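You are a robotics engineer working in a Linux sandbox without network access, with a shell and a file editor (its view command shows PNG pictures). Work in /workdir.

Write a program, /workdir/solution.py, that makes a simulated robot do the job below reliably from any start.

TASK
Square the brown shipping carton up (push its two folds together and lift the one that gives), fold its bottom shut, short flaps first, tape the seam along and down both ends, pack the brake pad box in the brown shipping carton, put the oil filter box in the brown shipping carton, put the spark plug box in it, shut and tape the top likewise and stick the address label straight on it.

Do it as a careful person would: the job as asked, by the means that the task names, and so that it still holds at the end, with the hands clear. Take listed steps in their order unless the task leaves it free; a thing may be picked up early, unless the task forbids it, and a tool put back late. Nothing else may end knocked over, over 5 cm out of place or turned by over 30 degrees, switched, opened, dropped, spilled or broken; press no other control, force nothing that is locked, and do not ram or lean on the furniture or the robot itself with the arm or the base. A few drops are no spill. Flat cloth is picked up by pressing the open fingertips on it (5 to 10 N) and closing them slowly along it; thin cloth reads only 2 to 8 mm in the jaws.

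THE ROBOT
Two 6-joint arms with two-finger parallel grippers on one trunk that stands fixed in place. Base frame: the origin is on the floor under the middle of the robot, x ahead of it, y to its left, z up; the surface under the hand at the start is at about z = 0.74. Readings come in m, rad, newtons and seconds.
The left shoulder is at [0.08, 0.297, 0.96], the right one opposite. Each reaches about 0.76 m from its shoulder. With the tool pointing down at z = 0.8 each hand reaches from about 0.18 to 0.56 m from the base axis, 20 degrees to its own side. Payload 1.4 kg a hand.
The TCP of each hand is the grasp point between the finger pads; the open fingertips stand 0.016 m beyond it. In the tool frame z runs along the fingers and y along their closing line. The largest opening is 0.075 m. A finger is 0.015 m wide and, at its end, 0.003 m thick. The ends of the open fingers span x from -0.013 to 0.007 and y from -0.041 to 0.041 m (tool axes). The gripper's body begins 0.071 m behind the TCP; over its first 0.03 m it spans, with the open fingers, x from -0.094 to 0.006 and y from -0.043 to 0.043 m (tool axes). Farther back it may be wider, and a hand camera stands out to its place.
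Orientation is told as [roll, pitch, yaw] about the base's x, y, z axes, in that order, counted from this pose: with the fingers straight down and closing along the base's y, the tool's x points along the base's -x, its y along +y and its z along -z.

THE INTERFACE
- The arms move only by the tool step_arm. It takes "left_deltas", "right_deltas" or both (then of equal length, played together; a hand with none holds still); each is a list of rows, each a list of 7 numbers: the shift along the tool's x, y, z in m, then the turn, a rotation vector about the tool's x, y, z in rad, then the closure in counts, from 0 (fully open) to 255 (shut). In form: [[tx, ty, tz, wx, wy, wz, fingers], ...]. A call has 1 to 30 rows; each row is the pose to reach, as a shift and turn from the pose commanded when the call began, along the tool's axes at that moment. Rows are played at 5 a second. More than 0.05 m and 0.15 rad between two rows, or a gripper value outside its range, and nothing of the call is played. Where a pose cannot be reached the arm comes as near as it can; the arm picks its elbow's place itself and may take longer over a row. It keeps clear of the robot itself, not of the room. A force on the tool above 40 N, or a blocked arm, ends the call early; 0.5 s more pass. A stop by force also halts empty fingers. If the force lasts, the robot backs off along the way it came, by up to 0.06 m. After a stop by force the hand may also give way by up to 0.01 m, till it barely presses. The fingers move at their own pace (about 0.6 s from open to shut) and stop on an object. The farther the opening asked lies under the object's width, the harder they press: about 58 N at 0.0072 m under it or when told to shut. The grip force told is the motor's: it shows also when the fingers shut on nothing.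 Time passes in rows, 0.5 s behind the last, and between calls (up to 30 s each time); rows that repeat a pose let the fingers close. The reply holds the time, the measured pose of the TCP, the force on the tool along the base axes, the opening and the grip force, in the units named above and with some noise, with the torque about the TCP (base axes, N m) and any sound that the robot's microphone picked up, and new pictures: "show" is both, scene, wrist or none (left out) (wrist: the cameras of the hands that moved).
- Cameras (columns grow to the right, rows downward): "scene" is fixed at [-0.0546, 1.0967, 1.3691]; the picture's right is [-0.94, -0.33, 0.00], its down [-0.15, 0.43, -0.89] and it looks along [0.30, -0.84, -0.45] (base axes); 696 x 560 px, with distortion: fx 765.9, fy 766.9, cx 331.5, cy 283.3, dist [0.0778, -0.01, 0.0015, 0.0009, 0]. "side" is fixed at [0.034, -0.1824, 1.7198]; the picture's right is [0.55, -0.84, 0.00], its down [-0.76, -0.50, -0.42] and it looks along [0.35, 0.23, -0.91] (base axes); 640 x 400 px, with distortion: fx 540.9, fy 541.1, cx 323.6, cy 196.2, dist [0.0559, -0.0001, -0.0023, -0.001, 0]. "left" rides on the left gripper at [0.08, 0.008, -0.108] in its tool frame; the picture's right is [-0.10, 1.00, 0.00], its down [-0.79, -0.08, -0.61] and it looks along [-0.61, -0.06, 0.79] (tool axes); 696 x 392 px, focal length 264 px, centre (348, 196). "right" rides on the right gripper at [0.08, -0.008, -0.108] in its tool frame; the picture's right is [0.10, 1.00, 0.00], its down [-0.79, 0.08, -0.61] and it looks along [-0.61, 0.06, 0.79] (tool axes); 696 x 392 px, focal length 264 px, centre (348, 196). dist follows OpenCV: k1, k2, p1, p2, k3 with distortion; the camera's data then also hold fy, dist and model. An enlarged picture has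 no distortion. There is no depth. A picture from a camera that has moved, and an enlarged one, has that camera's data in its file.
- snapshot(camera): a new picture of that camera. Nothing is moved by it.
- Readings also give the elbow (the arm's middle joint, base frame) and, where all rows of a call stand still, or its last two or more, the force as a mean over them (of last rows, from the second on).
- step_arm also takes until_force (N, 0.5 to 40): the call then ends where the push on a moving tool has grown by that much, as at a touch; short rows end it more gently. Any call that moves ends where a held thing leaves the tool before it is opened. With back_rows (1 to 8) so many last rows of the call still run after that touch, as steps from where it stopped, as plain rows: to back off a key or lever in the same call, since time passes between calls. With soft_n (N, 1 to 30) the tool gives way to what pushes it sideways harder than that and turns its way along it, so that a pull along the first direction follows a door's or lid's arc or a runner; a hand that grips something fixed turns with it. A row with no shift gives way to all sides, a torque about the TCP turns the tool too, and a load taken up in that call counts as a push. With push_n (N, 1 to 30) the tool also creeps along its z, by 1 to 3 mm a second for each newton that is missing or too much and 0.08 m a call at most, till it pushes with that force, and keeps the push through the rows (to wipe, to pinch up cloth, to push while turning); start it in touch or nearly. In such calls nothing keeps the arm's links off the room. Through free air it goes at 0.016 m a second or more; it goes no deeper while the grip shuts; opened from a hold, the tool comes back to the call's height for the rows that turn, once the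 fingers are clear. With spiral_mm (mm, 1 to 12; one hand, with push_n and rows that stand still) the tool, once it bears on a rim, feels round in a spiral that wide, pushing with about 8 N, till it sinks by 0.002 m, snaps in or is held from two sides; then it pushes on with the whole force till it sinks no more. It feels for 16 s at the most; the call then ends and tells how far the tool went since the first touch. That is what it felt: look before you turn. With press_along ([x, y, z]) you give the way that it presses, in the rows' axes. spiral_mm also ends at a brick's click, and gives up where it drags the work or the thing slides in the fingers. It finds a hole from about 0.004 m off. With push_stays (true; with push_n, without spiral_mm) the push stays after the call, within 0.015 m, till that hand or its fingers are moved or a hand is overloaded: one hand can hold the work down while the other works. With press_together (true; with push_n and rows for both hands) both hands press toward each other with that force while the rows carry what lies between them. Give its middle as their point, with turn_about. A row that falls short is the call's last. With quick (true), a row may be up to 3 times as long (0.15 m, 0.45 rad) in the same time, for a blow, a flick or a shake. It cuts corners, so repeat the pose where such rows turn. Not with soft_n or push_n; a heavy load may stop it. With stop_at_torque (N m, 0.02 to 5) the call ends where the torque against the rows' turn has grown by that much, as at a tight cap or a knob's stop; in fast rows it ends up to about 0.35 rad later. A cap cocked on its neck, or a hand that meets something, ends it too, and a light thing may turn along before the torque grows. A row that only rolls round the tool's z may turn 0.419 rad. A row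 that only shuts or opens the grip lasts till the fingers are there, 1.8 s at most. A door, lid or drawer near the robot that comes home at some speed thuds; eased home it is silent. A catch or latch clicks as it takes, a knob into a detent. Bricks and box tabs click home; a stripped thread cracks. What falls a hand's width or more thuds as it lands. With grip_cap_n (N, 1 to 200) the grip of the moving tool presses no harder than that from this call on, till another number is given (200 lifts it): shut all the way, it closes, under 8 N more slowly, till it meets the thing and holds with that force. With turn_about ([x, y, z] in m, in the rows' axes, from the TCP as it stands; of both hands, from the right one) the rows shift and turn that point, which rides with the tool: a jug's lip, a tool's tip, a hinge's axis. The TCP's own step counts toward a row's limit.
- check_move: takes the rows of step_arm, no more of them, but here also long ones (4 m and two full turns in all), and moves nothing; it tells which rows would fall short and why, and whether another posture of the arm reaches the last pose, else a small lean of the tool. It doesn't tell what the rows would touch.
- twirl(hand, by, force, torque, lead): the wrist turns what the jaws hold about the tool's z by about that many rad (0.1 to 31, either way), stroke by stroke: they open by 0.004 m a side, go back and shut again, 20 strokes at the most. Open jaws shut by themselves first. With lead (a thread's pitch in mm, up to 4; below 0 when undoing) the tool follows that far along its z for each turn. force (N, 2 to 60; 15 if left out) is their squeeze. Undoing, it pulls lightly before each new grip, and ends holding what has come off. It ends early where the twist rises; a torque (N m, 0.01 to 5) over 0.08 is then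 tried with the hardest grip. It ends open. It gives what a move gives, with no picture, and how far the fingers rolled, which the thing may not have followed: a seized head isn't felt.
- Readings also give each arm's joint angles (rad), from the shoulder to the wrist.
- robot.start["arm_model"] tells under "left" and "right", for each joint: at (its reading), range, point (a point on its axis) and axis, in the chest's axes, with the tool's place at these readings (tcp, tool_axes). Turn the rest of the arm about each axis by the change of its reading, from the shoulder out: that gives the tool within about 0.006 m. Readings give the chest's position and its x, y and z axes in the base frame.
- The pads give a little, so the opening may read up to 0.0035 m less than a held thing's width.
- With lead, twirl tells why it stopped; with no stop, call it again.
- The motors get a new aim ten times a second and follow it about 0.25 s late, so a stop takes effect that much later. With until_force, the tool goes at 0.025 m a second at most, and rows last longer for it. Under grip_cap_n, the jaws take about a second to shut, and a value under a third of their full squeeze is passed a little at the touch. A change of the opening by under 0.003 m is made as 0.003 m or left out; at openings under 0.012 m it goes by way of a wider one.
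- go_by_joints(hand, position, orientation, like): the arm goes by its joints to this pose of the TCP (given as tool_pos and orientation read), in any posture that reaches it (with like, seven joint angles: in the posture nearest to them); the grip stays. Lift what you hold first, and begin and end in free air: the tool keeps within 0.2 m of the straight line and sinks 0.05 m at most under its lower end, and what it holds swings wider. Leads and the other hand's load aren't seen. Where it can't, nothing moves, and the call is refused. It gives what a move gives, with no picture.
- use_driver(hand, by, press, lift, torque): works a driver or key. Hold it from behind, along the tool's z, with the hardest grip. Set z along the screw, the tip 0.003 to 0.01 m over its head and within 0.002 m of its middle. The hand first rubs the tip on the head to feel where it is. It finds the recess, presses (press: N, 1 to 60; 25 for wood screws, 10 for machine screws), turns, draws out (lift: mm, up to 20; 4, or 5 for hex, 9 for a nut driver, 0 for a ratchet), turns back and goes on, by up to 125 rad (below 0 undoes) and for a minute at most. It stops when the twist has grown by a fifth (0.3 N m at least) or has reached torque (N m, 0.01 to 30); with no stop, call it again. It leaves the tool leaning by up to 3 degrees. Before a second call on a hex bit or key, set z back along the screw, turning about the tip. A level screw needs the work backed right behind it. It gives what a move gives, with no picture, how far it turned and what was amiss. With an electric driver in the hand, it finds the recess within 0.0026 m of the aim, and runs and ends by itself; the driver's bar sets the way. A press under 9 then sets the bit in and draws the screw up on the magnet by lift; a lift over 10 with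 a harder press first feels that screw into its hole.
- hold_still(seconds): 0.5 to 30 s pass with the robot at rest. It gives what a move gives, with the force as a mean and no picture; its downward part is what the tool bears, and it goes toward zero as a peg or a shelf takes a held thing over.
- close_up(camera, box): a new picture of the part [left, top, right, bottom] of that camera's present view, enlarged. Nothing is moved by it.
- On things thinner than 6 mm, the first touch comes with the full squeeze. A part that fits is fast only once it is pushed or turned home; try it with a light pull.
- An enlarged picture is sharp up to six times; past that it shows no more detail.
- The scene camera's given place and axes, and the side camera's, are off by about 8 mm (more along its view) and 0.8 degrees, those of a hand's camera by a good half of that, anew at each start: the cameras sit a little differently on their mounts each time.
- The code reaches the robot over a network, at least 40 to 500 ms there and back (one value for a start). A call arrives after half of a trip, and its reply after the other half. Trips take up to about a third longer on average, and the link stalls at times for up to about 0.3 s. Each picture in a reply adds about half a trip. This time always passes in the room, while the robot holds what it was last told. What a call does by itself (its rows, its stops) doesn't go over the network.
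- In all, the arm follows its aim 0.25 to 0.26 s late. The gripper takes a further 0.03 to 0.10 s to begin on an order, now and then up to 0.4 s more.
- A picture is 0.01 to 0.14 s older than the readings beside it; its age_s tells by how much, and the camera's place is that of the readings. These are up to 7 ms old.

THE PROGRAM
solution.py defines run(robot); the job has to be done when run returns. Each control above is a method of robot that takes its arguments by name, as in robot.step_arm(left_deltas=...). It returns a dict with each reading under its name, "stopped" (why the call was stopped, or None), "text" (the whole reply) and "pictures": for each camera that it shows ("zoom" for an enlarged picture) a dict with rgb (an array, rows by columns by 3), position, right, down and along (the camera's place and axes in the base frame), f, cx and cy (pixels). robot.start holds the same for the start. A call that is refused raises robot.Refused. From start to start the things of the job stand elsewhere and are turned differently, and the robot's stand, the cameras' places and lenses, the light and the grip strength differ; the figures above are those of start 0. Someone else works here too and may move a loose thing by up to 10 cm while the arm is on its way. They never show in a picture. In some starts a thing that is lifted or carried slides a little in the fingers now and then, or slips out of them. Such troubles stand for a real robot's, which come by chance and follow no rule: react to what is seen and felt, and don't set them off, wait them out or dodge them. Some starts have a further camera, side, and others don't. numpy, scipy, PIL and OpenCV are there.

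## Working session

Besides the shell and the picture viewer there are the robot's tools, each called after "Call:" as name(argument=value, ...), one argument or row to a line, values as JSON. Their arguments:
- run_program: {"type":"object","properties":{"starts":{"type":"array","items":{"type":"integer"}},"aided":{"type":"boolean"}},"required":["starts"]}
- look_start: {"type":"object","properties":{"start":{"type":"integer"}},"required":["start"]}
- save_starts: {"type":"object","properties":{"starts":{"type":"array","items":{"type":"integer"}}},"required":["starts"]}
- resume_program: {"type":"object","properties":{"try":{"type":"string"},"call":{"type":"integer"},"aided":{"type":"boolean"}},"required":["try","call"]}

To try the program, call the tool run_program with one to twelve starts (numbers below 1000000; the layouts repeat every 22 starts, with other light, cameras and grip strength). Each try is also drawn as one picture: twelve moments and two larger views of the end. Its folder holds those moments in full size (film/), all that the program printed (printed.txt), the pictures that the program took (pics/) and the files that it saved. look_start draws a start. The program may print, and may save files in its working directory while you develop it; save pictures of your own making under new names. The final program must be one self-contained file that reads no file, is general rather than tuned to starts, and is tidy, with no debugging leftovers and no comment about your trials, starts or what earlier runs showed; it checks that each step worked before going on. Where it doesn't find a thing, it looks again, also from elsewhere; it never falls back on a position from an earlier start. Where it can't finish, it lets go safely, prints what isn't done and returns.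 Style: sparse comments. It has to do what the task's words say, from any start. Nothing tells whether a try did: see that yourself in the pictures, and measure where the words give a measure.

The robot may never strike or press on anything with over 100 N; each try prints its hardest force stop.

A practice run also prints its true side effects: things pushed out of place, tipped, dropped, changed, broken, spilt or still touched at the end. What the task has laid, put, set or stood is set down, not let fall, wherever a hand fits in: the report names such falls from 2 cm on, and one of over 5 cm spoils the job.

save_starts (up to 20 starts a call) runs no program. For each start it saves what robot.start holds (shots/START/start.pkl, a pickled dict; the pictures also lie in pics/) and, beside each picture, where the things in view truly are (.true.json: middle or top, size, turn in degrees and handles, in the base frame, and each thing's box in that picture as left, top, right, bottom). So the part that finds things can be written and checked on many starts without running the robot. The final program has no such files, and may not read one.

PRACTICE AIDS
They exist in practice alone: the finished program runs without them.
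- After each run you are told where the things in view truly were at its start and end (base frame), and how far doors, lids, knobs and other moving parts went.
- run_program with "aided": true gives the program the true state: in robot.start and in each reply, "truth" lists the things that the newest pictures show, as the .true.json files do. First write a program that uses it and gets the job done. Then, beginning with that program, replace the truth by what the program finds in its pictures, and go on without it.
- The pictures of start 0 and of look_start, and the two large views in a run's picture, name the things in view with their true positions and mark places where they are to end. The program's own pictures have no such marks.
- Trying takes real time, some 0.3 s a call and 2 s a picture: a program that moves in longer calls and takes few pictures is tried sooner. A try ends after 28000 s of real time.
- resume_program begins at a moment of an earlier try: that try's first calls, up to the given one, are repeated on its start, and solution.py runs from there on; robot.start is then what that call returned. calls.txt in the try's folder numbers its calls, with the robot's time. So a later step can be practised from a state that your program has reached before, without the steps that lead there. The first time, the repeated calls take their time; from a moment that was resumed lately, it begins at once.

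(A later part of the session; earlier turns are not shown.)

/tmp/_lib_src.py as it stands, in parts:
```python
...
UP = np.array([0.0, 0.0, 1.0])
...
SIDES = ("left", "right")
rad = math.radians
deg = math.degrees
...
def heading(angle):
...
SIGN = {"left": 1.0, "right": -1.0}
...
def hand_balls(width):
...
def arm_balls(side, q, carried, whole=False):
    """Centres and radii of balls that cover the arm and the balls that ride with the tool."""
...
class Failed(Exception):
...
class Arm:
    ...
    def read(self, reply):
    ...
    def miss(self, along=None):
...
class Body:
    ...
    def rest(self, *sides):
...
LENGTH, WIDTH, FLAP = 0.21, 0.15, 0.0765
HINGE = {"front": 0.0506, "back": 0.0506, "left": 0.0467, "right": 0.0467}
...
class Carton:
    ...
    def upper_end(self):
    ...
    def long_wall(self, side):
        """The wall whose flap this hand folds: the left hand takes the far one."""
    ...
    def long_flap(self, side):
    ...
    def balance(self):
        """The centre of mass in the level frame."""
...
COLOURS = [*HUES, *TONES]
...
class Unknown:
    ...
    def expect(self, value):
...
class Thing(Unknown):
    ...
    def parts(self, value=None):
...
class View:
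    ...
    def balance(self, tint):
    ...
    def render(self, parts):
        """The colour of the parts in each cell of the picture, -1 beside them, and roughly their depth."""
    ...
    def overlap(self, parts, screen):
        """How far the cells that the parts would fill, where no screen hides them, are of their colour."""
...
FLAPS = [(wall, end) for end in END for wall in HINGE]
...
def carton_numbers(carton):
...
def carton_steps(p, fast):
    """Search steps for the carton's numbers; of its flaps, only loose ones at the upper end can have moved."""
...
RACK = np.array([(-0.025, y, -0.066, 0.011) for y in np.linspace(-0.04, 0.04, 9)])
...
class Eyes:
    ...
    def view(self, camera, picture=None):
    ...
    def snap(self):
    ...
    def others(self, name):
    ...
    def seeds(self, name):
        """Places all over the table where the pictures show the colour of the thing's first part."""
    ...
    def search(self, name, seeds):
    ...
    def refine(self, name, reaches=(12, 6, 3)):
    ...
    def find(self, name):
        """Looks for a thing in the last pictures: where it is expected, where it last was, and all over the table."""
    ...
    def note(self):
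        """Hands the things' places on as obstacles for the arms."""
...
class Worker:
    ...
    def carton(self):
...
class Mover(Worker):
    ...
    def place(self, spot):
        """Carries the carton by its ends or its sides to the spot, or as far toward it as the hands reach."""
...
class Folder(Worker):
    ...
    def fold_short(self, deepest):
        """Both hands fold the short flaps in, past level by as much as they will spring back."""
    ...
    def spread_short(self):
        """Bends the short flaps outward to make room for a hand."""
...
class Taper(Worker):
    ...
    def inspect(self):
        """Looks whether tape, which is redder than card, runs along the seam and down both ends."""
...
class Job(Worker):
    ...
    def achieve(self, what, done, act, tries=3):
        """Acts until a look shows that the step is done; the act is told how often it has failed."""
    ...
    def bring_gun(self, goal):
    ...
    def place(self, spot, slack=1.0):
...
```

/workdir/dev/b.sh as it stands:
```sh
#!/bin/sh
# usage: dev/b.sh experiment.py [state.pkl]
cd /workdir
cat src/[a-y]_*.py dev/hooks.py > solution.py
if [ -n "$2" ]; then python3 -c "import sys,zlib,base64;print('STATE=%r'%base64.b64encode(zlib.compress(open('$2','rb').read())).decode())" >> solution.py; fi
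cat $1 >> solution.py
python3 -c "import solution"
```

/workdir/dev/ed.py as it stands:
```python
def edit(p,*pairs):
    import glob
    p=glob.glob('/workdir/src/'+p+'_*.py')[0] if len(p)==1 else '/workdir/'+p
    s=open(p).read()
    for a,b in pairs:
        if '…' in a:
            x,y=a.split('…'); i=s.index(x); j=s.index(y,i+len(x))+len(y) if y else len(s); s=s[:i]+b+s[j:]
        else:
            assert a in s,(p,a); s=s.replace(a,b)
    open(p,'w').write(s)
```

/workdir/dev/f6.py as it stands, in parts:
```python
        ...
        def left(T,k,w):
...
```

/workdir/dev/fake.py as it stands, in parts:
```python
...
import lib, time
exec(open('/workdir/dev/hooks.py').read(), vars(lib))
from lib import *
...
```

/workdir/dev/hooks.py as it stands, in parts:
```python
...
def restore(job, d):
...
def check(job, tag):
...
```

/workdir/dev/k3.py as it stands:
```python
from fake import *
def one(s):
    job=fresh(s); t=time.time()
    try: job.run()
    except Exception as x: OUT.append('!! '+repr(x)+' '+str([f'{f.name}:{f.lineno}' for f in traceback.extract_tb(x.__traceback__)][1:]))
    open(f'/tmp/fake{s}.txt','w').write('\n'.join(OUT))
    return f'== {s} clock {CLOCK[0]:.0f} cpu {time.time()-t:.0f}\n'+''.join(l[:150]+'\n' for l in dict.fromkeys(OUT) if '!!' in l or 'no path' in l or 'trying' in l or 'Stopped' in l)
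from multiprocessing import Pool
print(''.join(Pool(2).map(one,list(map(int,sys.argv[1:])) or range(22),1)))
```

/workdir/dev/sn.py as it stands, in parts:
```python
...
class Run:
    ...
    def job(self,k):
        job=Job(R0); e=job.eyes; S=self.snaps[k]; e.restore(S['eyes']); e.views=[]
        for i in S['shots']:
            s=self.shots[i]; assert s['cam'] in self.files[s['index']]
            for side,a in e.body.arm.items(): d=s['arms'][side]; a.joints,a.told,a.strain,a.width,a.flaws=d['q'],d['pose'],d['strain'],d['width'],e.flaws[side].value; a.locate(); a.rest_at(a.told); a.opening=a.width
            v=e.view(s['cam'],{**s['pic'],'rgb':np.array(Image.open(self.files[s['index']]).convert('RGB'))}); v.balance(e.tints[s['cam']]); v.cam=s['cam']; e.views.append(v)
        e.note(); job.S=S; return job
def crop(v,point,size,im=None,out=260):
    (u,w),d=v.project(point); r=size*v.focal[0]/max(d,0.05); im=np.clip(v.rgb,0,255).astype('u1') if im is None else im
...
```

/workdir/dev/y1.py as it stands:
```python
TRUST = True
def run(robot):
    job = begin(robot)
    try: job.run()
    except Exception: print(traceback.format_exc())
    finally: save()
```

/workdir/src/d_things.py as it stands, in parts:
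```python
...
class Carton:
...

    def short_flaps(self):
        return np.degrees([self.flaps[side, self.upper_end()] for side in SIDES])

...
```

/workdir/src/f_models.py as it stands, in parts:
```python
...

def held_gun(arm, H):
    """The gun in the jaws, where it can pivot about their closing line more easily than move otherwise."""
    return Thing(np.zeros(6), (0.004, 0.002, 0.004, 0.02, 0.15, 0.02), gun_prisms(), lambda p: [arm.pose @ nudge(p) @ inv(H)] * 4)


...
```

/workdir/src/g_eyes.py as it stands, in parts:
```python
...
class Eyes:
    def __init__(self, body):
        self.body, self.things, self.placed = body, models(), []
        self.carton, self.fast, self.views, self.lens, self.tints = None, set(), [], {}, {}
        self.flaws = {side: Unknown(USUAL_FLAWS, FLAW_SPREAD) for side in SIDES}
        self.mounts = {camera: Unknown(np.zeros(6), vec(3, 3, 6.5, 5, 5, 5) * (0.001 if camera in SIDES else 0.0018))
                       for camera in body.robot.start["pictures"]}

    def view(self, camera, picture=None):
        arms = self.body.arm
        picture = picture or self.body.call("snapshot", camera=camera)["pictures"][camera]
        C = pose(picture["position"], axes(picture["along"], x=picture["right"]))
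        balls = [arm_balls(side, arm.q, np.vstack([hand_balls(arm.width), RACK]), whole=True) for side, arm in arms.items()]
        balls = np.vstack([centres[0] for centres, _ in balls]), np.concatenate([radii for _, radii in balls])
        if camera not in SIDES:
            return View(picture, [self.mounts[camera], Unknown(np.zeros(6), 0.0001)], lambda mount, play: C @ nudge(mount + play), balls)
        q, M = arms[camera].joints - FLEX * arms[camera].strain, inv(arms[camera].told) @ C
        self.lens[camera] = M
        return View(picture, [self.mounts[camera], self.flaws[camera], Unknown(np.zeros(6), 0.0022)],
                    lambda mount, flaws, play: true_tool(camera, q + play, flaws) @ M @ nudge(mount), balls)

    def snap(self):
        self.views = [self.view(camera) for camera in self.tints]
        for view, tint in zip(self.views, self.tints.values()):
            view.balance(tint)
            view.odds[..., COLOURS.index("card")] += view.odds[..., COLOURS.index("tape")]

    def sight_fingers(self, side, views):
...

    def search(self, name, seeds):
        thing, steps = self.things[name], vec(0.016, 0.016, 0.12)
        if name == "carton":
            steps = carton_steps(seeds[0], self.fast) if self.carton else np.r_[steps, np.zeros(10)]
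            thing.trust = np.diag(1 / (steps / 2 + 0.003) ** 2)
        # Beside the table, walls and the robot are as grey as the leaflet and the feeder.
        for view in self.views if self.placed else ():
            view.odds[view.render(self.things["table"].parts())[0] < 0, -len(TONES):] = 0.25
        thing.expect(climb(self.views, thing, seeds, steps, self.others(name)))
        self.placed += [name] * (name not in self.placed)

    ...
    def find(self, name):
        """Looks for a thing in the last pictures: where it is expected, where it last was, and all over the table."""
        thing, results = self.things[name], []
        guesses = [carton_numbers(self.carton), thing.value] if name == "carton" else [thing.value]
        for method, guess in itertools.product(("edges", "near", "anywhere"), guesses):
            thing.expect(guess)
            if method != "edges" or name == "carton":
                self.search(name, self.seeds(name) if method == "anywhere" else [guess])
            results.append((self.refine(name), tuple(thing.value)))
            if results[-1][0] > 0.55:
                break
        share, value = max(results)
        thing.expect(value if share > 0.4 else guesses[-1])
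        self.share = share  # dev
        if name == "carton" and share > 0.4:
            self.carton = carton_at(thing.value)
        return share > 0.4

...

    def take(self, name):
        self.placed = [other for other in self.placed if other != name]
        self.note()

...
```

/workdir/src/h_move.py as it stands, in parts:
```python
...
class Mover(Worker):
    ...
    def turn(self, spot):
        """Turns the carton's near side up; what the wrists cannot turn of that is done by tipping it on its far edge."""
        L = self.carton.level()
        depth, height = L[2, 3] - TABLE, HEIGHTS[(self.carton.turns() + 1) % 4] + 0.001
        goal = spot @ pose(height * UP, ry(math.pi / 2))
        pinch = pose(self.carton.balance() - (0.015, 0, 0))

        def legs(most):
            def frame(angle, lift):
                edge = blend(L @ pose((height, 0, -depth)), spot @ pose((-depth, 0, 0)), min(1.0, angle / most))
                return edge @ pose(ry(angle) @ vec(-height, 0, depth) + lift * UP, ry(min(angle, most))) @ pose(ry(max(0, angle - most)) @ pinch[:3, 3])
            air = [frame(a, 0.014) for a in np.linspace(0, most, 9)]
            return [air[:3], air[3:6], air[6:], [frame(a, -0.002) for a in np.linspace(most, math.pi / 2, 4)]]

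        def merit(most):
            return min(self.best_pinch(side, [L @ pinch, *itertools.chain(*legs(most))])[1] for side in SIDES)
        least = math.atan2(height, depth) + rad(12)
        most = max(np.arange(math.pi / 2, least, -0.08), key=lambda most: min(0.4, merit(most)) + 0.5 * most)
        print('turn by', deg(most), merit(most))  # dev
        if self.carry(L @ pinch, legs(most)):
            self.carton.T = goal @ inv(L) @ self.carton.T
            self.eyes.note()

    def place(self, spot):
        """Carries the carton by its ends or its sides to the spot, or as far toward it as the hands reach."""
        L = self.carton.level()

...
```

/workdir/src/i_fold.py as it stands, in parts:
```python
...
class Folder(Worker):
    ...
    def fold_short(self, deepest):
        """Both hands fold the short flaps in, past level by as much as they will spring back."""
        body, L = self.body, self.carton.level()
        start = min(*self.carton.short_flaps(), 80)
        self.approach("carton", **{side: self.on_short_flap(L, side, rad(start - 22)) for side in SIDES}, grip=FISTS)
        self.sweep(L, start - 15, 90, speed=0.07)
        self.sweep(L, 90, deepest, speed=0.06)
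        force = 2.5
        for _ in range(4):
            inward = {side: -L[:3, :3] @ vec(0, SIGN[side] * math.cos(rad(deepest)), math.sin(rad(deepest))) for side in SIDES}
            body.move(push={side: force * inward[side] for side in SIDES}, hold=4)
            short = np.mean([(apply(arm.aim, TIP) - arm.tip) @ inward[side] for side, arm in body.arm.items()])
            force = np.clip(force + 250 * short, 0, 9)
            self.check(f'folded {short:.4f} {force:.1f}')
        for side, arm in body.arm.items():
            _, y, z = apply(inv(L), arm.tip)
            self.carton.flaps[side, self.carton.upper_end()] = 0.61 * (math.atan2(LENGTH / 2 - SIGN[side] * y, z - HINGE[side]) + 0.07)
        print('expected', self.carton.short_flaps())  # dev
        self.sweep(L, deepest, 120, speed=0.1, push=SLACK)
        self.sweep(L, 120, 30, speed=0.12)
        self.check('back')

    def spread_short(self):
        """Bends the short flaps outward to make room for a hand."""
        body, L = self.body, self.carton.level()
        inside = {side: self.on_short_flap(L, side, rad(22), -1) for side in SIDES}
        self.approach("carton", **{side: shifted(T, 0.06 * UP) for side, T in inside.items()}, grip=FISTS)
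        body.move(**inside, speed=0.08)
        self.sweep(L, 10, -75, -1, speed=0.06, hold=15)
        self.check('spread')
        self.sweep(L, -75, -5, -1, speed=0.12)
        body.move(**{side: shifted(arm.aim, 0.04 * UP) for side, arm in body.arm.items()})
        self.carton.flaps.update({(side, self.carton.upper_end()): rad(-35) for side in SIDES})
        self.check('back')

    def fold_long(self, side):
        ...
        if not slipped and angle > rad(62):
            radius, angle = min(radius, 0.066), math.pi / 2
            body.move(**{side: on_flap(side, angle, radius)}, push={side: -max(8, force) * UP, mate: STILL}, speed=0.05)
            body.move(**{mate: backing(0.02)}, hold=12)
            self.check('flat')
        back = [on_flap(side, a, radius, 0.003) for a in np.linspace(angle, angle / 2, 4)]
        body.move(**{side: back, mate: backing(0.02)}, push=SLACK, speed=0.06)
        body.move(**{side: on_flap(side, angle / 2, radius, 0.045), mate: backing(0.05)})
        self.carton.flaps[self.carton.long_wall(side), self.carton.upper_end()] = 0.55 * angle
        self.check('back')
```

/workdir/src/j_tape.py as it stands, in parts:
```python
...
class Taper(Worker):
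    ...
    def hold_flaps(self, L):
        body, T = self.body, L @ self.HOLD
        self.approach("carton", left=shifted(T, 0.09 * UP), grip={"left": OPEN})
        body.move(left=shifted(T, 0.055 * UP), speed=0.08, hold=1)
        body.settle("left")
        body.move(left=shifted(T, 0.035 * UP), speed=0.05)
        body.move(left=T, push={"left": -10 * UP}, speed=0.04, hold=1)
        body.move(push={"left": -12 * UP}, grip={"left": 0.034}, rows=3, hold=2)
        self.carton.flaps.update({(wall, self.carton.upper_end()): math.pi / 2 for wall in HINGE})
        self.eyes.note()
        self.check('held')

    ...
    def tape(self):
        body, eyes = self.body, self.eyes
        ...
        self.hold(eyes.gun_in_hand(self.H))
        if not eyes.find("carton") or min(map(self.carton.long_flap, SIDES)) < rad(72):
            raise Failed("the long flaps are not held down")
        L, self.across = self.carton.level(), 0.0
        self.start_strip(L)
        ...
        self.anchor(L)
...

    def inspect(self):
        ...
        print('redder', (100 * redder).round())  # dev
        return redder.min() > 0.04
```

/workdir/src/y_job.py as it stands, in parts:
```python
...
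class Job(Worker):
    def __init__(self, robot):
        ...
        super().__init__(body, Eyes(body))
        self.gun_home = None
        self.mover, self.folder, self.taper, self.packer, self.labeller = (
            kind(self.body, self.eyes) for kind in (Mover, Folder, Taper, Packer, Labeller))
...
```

View /tmp/m.png

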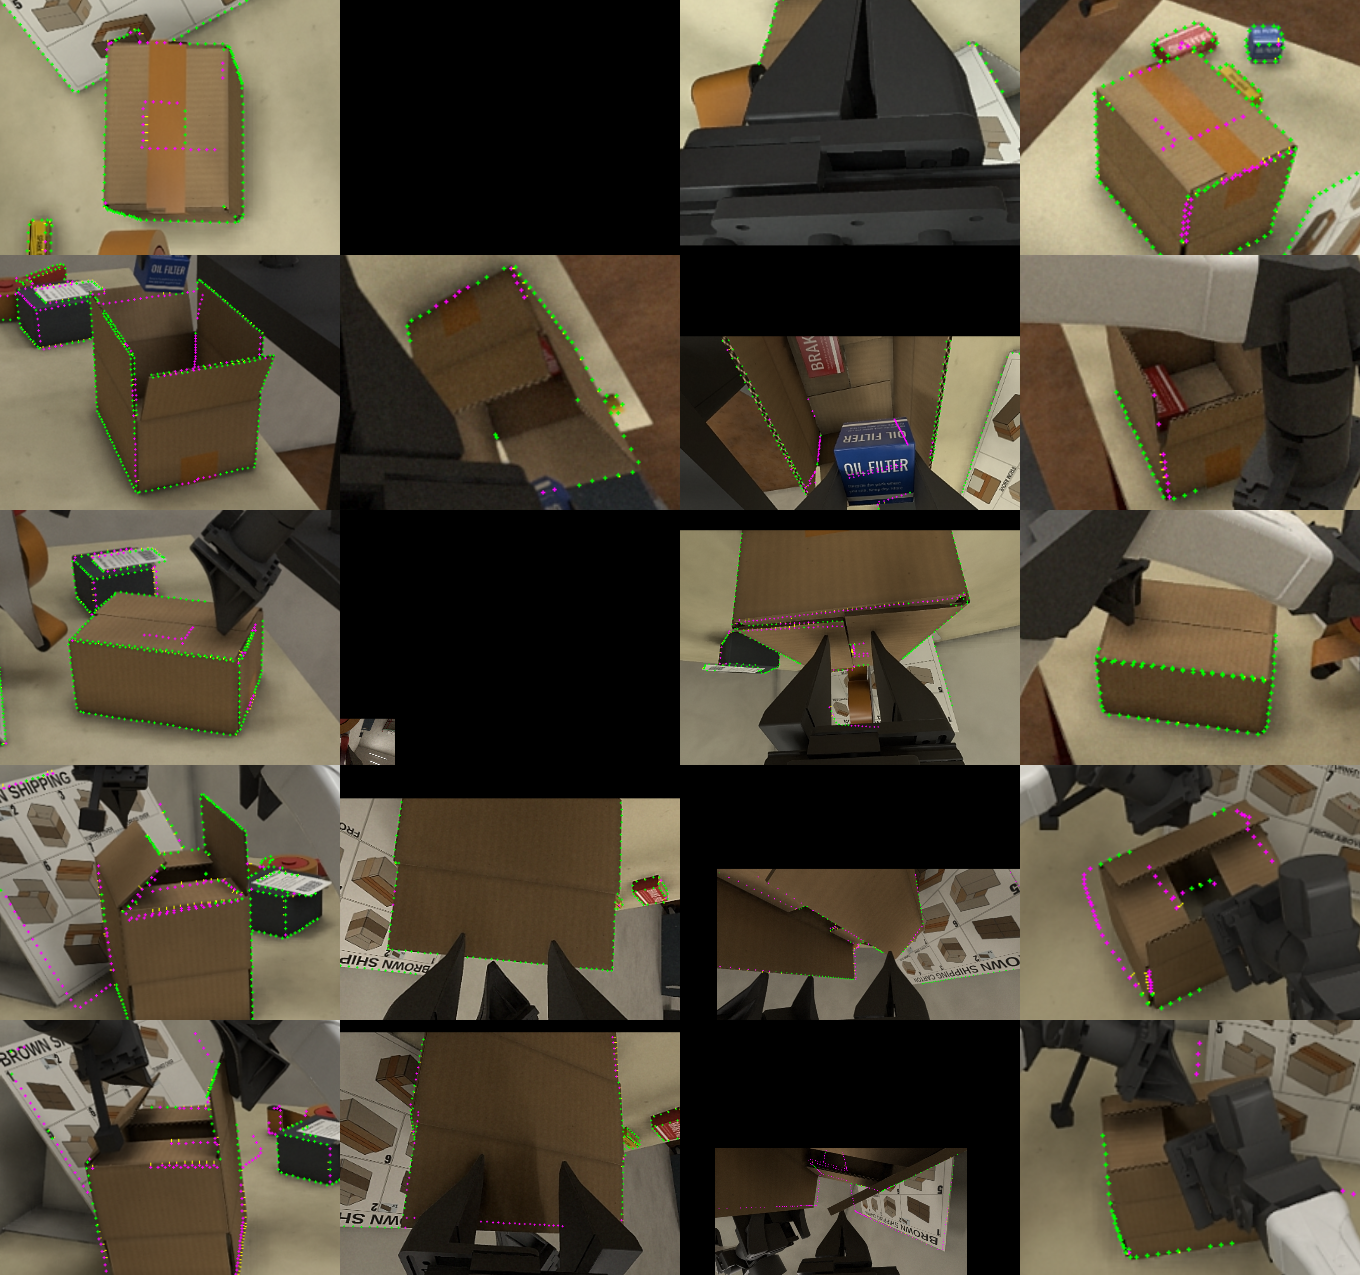

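```bash
cd /workdir/dev; cat > /tmp/e.py <<'E'
import sys; sys.path.insert(0,'/workdir/dev')
from ed import edit
edit('f',('''def carton_steps(p, fast):…for wall, end in FLAPS]]
''','''def carton_steps(p, loose):
    """Search steps for the carton's numbers; folded flaps brace its walls, and only loose flaps can have moved."""
    return np.r_[0.016, 0.016, 0.12, 0.12 if max(p[5:]) < 1.4 else 0.03, 0, [0.3 * (flap in loose) for flap in FLAPS]]
'''))
edit('g',('self.carton, self.fast,','self.carton, self.loose,'),('self.fast)','self.loose)'),
('''        balls = [arm_balls(side, arm.q, np.vstack([hand_balls(arm.width), RACK]), whole=True) for side, arm in arms.items()]''',
'''        balls = [arm_balls(side, arm.q, np.vstack([hand_balls(arm.width), RACK, *[arm.carried] * (arm.load != "gun")]), whole=True)
                 for side, arm in arms.items()]'''),
('''    def take(self, name):''','''    def loosen(self, *walls):
        """Names the flaps at the upper end whose angles are to be looked for anew."""
        self.loose = {(wall, self.carton.upper_end()) for wall in walls}

    def take(self, name):'''))
edit('j',('''        self.carton.flaps.update({(wall, self.carton.upper_end()): math.pi / 2 for wall in HINGE})
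''','''        if body.left.miss(UP) > 0.008 or body.left.miss(L[:3, 0]) > 0.013:
            raise Failed("the long flaps are not held down")
        self.carton.fold(90, *HINGE)
        self.eyes.loosen()
'''),('''        if not eyes.find("carton") or min(map(self.carton.long_flap, SIDES)) < rad(72):
            raise Failed("the long flaps are not held down")
''','''        eyes.find("carton")
'''))
edit('d',('''    def short_flaps(self):''','''    def fold(self, degrees, *walls):
        self.flaps.update({(wall, self.upper_end()): rad(degrees) for wall in walls})

    def short_flaps(self):'''))
edit('i',('''self.carton.flaps[side, self.carton.upper_end()] = 0.61 * (math.atan2(LENGTH / 2 - SIGN[side] * y, z - HINGE[side]) + 0.07)''',
'''self.carton.fold(min(90, 0.61 * deg(math.atan2(LENGTH / 2 - SIGN[side] * y, z - HINGE[side]) + 0.07)), side)'''),
('''self.carton.flaps.update({(side, self.carton.upper_end()): rad(-35) for side in SIDES})''','''self.carton.fold(-28, *SIDES)'''),
('''self.carton.flaps[self.carton.long_wall(side), self.carton.upper_end()] = 0.55 * angle''','''self.carton.fold(0.56 * deg(angle), self.carton.long_wall(side))'''))
edit('y',('''    def shut(self):…        self.body.rest()
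''','''    def fold(self, what, walls, done, act):
        self.eyes.loosen(*walls)
        self.achieve(what, done, act, 4)
        self.eyes.loosen()

    def shut(self):
        def fold_long(_):
            self.place(self.tape_spot, 1.5)
            self.folder.fold_long(side)
        self.fold("fold the short flaps", SIDES, lambda: min(self.carton.short_flaps()) > 84, lambda failures: self.folder.fold_short(150 + 4 * failures))
        self.place(self.tape_spot)
        for side in SIDES:
            self.fold("fold a long flap", [self.carton.long_wall(side)], lambda: self.carton.long_flap(side) > rad(38), fold_long)

    def tape(self):
        def act(_):
            try:
                self.place(self.tape_spot, 1.5)
                self.taper.tape()
                self.bring_gun(self.gun_station)
                self.taper.inspect()
            except Failed:
                self.carton.fold(55, "front", "back")
                self.eyes.loosen("front", "back")
                raise
            self.taped.add(self.carton.upper_end())
        self.achieve("tape the seam", lambda: self.carton.upper_end() in self.taped, act)

    def pack(self):
        self.fold("spread the short flaps", SIDES, lambda: max(self.carton.short_flaps()) < -12, lambda _: self.folder.spread_short())
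        self.body.rest()
'''),('self.gun_home = None\n','self.gun_home, self.taped = None, set()\n'))
edit('j',('''        return redder.min() > 0.04''','''        if redder.filled(1).min() < 0.04:
            raise Failed("the tape does not run all the way")'''))
s=open('fake.py').read()
s=open('sn.py').read().replace("e.restore(S['eyes']); e.views=[]","e.restore(S['eyes']); e.views=[]\n        if hasattr(e,'fast'): e.loosen(*[w for w in HINGE if abs(e.carton.flaps[w,e.carton.upper_end()]-e.things['carton'].value[5+FLAPS.index((w,e.carton.upper_end()))])>.01 and (w in SIDES or e.carton.flaps[w,e.carton.upper_end()]<1.5)])");open('sn.py','w').write(s)
E
python3 /tmp/e.py; grep -n "fast" ../src/*.py; python3 v1.py 053_start{9,13,14,2,16} 052_start9; grep "spread\|#45[0-9] back\|#44[0-9] back" ../runs/053_start13/out.txt | cut -c1-120
```

```text
053_start9:27 #303 carton 0.61 err 0 0 0 1 0 0 0 0 0 7 0 0 0 true [ 0  1  0  0 51 51 90 90] prior [ 1  1  0  0 50 51 90 90]
053_start9: 42 finds
053_start13:59 #626 carton 0.61 err 0 0 0 0 0 0 7 0 0 0 0 0 0 true [51 51 89 89 90 90 90 90] prior [51 50 89 89 90 90 90 90]
053_start13: 73 finds
053_start14:23 #246 carton 0.72 err 1 1 -1 0 0 0 0 0 0 0 0 8 12 true [ 1  1  0  0 -1  0 91 88] prior [  1   1   0   0  -1   0  99 100]
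053_start14:25 #269 carton 0.67 err -7 10 1 9 0 1 -1 0 -1 -2 1 0 -3 true [ 0  2  0  1  2 51 91 91] prior [ 1  1  0  0 -1 50 91 88]
053_start14:29 #311 carton 0.30 err -41 -49 17 -1 0 0 -4 0 0 0 1 0 0 true [ 1  6  0  1  1 51 91 88] prior [ 0  2  0  1  1 52 91 89]
053_start14: 35 finds
053_start2:14 #167 carton 0.32 err 1 0 0 0 0 0 0 0 0 0 0 0 0 true [0 0 0 0 0 0 0 0] prior [0 0 0 0 0 0 0 0]
053_start2: 31 finds
053_start16: 39 finds
052_start9:23 #269 carton 0.61 err 0 0 0 0 0 0 0 0 0 48 -1 0 1 true [ 0  2  0  0  2 52 92 89] prior [ 0  2  0  0 50 51 92 90]
052_start9:40 #458 carton 0.54 err 0 0 0 0 0 0 0 26 24 0 0 0 0 true [  0   0 -26 -24  90  90  90  90] prior [  0   0 -35 -35  90  90  90  90]
052_start9:52 #596 carton 0.76 err 0 0 0 0 0 0 0 18 0 0 0 0 0 true [-1  0 72 90 90 90 90 90] prior [-1  0 90 90 90 90 90 90]
052_start9:54 #615 carton 0.76 err 0 0 0 0 0 0 0 17 -1 0 0 0 0 true [-1  0 73 91 90 90 90 90] prior [-1  0 90 90 90 90 90 90]
052_start9:56 #634 carton 0.75 err 0 0 0 0 0 0 0 17 -3 0 0 0 0 true [-1  0 73 92 90 90 90 90] prior [-1  0 90 90 90 90 90 90]
052_start9: 54 finds
#442 spread le=[  2 -20  11] re=[ 6 20 13]: th=87 lt=-48 rt=-47 c=[386  22 792] yaw=-2 turn=-90 tilt=0 FL=[-1 -3  8] FR=
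#444 back le=[ 5 -2  3] re=[5 2 5]: th=87 lt=-24 rt=-24 c=[386  22 792] yaw=-2 turn=-90 tilt=0 FL=[ 0  0 -2] FR=[ 1 -1 -
MARK 14_spread 448 t 606.4
```

```bash
cd /workdir/dev; cat > /tmp/e.py <<'E'
import sys; sys.path.insert(0,'/workdir/dev')
from ed import edit
edit('f',('0.12 if max(p[5:]) < 1.4 else 0.03','0.12 * (max(p[5:]) < 1.4)'))
edit('g',('''            view.odds[..., COLOURS.index("card")] += view.odds[..., COLOURS.index("tape")]
''','''            # Tape counts as card; card counts for less in front of the leaflet, which has pictures of cartons.
            leaflet = view.render(self.things["leaflet"].parts())[0] >= 0
            view.odds[..., COLOURS.index("card")] += view.odds[..., COLOURS.index("tape")] - 0.25 * leaflet
'''),
('''    def search(self, name, seeds):''','''    def search(self, name, seeds, climbing=True):'''),
('''np.diag(1 / (steps / 2 + 0.003) ** 2)''','''np.diag(1 / (steps / 2 + 0.003 + 0.02 * np.eye(13)[3]) ** 2)'''),
('''seeds, steps, self.others(name)))
        self.placed''','''seeds, steps, self.others(name)) if climbing else seeds[0])
        self.placed'''),
('''        for method, guess in itertools…        share, value''','''        for k, (method, guess) in enumerate(itertools.product(("edges", "near", "anywhere"), guesses)):
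            thing.expect(guess)
            self.search(name, self.seeds(name) if method == "anywhere" else [guess], method != "edges")
            results.append((self.refine(name) - 0.01 * (guess is not guesses[0]) - 0.01 * (method != "edges"), tuple(thing.value)))
            if max(results)[0] > 0.55 and k + 1 >= 2 * len(guesses):
                break
        share, value'''))
edit('i',('''        self.check('back')

    def fold_long''','''        self.eyes.note()
        self.check('back')
        body.rest()

    def fold_long'''))
edit('y',('''self.folder.spread_short())
        self.body.rest()
''','''self.folder.spread_short())
'''))
s=open('sn.py').read().replace("v.balance(e.tints[s['cam']]); v.cam=s['cam']; e.views.append(v)\n","v.cam=s['cam']; e.views.append(v)\n        vs={v.cam:v for v in e.views}; e.view=vs.get; e.snap(); del e.view\n");open('sn.py','w').write(s)
E
python3 /tmp/e.py; time python3 v1.py 053_start{13,9,14,2,16} 052_start9
```

```text
053_start13: 73 finds
053_start9: 42 finds
053_start14:16 #185 carton 0.30 err 1 -141 4 -100 0 0 0 0 0 0 0 0 0 true [0 0 0 0 0 0 0 0] prior [0 0 0 0 0 0 0 0]
053_start14:23 #246 carton 0.75 err 0 0 0 -1 0 0 0 0 0 0 0 8 12 true [ 1  1  0  0 -1  0 91 88] prior [  1   1   0   0  -1   0  99 100]
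053_start14:29 #311 carton 0.32 err -41 -49 17 -1 0 0 -4 0 0 0 1 0 0 true [ 1  6  0  1  1 51 91 88] prior [ 0  2  0  1  1 52 91 89]
053_start14: 35 finds
053_start2: 31 finds
053_start16: 39 finds
052_start9:40 #458 carton 0.54 err 0 0 0 0 0 0 0 26 24 0 0 0 0 true [  0   0 -26 -24  90  90  90  90] prior [  0   0 -35 -35  90  90  90  90]
052_start9:52 #596 carton 0.76 err 0 0 0 0 0 0 0 18 0 0 0 0 0 true [-1  0 72 90 90 90 90 90] prior [-1  0 90 90 90 90 90 90]
052_start9: 54 finds
real	5m21.608s
user	9m7.252s
sys	0m1.446s
```

```bash
cd /workdir/dev; cat > /tmp/e.py <<'E'
import sys; sys.path.insert(0,'/workdir/dev')
from ed import edit
edit('f',('''def held_gun(''','''def carton_mishaps(p):
    """What else a failed step may have left of a carton with these numbers: turned on, or with its walls at another angle."""
    angles = np.radians([2, 40, 82]) if round(p[4]) == 0 else []
    shifts = [np.r_[heading(p[2] + math.pi / 2) * WIDTH / 2 * (math.cos(p[3]) - math.cos(a)), a - p[3], 0] for a in angles]
    return [p + np.r_[shift, np.zeros(8)] for shift in shifts + [np.eye(5)[4]] * (round(p[4]) < 3)]


def held_gun('''))
edit('g',('''        guesses = [carton_numbers(self.carton), thing.value] if…        self.share''','''        guesses = [carton_numbers(self.carton), thing.value] if name == "carton" else [thing.value]
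        mishaps = carton_mishaps(thing.value) if name == "carton" else []
        for methods, starts in ((("edges", "near"), guesses), (("near",), mishaps), (("anywhere",), guesses + mishaps)):
            for method, guess in itertools.product(methods, starts):
                thing.expect(guess)
                self.search(name, self.seeds(name) if method == "anywhere" else [guess], method != "edges")
                results.append((self.refine(name) - 0.01 * (guess is not guesses[0]) - 0.01 * (method != "edges"), tuple(thing.value)))
            if max(results)[0] > 0.55:
                break
        share, value = max(results)
        thing.expect(value if share > 0.4 else guesses[-1])
        self.share'''))
E
python3 /tmp/e.py; time python3 v1.py 053_start14:16 053_start14:29; python3 v2.py 052_start9:40 053_start14:29 053_start13:27
```

```text
053_start14:16 #185 carton 0.91 err 0 3 -1 0 0 0 0 0 0 0 0 0 0 true [0 0 0 0 0 0 0 0] prior [0 0 0 0 0 0 0 0]
053_start14: 1 finds
053_start14:29 #311 carton 0.32 err -41 -49 17 -1 0 0 -4 0 0 0 1 0 0 true [ 1  6  0  1  1 51 91 88] prior [ 0  2  0  1  1 52 91 89]
053_start14: 1 finds
052_start9:40 [[288, 2330, 2309, 190], [289, 2568, 2574, 197]]
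053_start14:29 [[134, -201, 521, 15], [448, 1137, 817, 94]]
053_start13:27 [[19, 378, 0, -1], [18, 353, 0, -1]]
real	0m6.706s
user	0m11.261s
sys	0m0.207s
```

View /tmp/m.png

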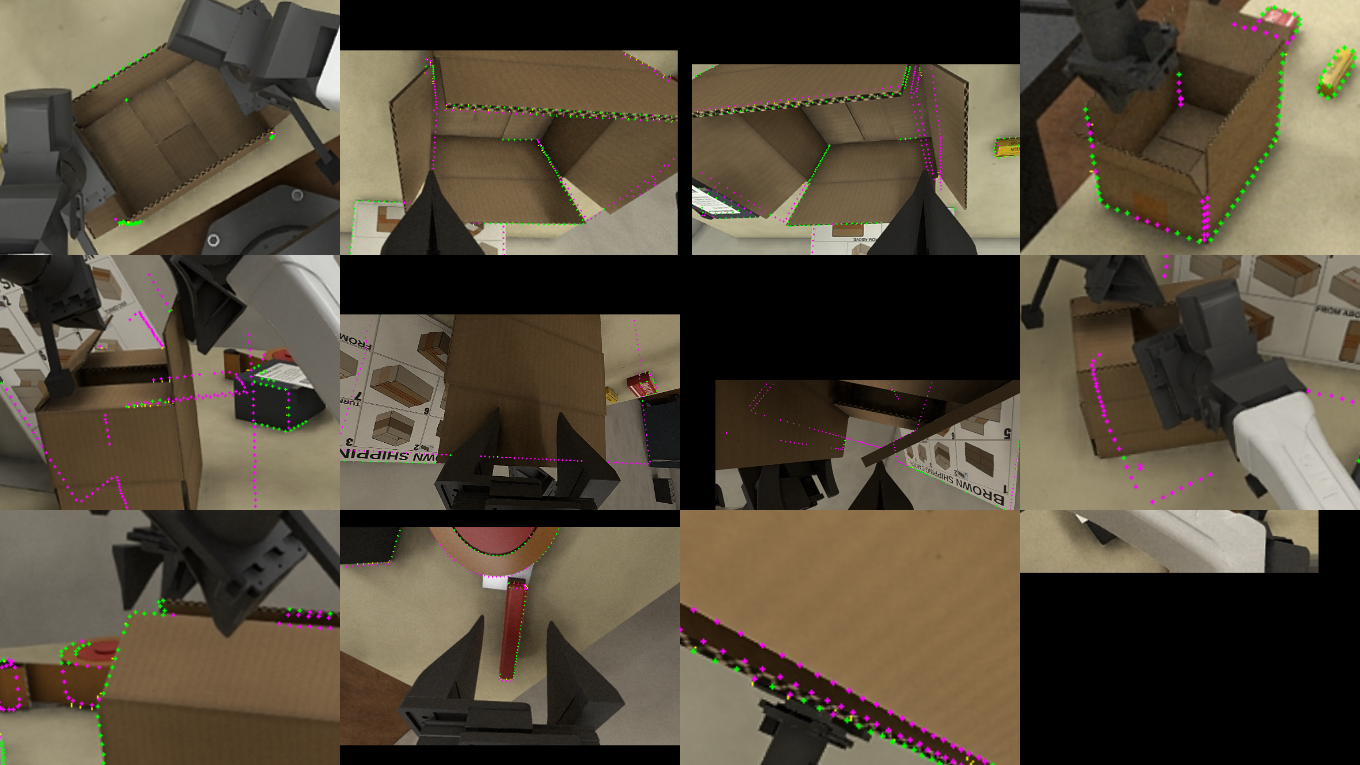

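```bash
cd /workdir/dev; cat > /tmp/e.py <<'E'
import sys; sys.path.insert(0,'/workdir/dev')
from ed import edit
edit('e',('''def climb(views, thing, seeds, steps, others=()):…    best = max(map(scored, seeds))''','''def coverage(views, thing, others):
    """A function that tells how much of its colour the thing's silhouettes cover at given numbers."""
    screens = [np.minimum(view.cover, view.render([part for other in others for part in other.parts()])[1]) for view in views]

    def covered(value):
        parts = thing.parts(value)
        return sum(view.overlap(parts, screen) for view, screen in zip(views, screens))
    return covered


def climb(score, seeds, steps):
    """From the best of the seeds, the numbers that score highest."""
    def scored(value):
        return score(value), tuple(value)
    best = max(map(scored, seeds))'''))
edit('g',('climb(self.views, thing, seeds, steps, self.others(name))','climb(self.coverage(name), seeds, steps)'),
('climb(self.views, gun, np.linspace(-0.6, 0.6, 13)[:, None] * pivot, 0.05 * pivot, self.others("held gun"))','climb(self.coverage("held gun"), np.linspace(-0.6, 0.6, 13)[:, None] * pivot, 0.05 * pivot)'),
('''    def seeds(self, name):''','''    def coverage(self, name):
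        return coverage(self.views, self.things[name], self.others(name))

    def seeds(self, name):'''),
('''        share, value = max(results)
''','''        covered = np.array([*map(self.coverage(name), np.array([value for _, value in results]))])
        share, value = results[np.argmax([share for share, _ in results] + covered / max(covered.max(), 100))]
'''))
E
python3 /tmp/e.py; time python3 v1.py 053_start{13,14} 052_start9:40,23; python3 k3.py 2 9;  cd ..; sh dev/b.sh dev/y1.py
```

```text
053_start13: 73 finds
053_start14:23 #246 carton 0.75 err 0 0 0 -1 0 0 0 0 0 0 0 8 12 true [ 1  1  0  0 -1  0 91 88] prior [  1   1   0   0  -1   0  99 100]
053_start14:29 #311 carton 0.32 err -41 -49 17 -1 0 0 -4 0 0 0 1 0 0 true [ 1  6  0  1  1 51 91 88] prior [ 0  2  0  1  1 52 91 89]
053_start14: 35 finds
052_start9:40 #458 carton 0.53 err 0 0 0 0 0 0 0 -8 -11 0 0 0 0 true [  0   0 -26 -24  90  90  90  90] prior [  0   0 -35 -35  90  90  90  90]
052_start9:23 #269 carton 0.87 err 0 0 0 0 0 0 0 0 0 0 -1 0 1 true [ 0  2  0  0  2 52 92 89] prior [ 0  2  0  0 50 51 92 90]
052_start9: 2 finds
== 2 clock 815 cpu 20
== 9 clock 808 cpu 11

real	2m25.059s
user	3m42.844s
sys	0m0.536s
```

```bash
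cd /workdir; sed -i '/^TRUST/d' dev/y1.py; sh dev/b.sh dev/y1.py; cat > dev/sum.sh <<'E'
#!/bin/sh
# usage: dev/sum.sh 054
for d in /workdir/runs/$1_start*; do echo "== ${d##*/} $(grep -c '^see' $d/out.txt) $(tail -1 $d/out.txt | cut -c1-60)"; grep -n "BAD\|trying\|STOP\|Stopped\|has moved\|Error\|label at\|thud\|leant" $d/out.txt | sed 's/(the readings.*//' | cut -c1-130; done
E
cat > dev/o.sh <<'E'
#!/bin/sh
# usage: dev/o.sh 054_start2 10,20
sed -n "$2p" /workdir/runs/$1/out.txt | sed 's/ tilt=-\?0 / /; s/  */ /g; s/np.float64//g' | cut -c1-${3:-180}
E
```

```text
(no output)
```

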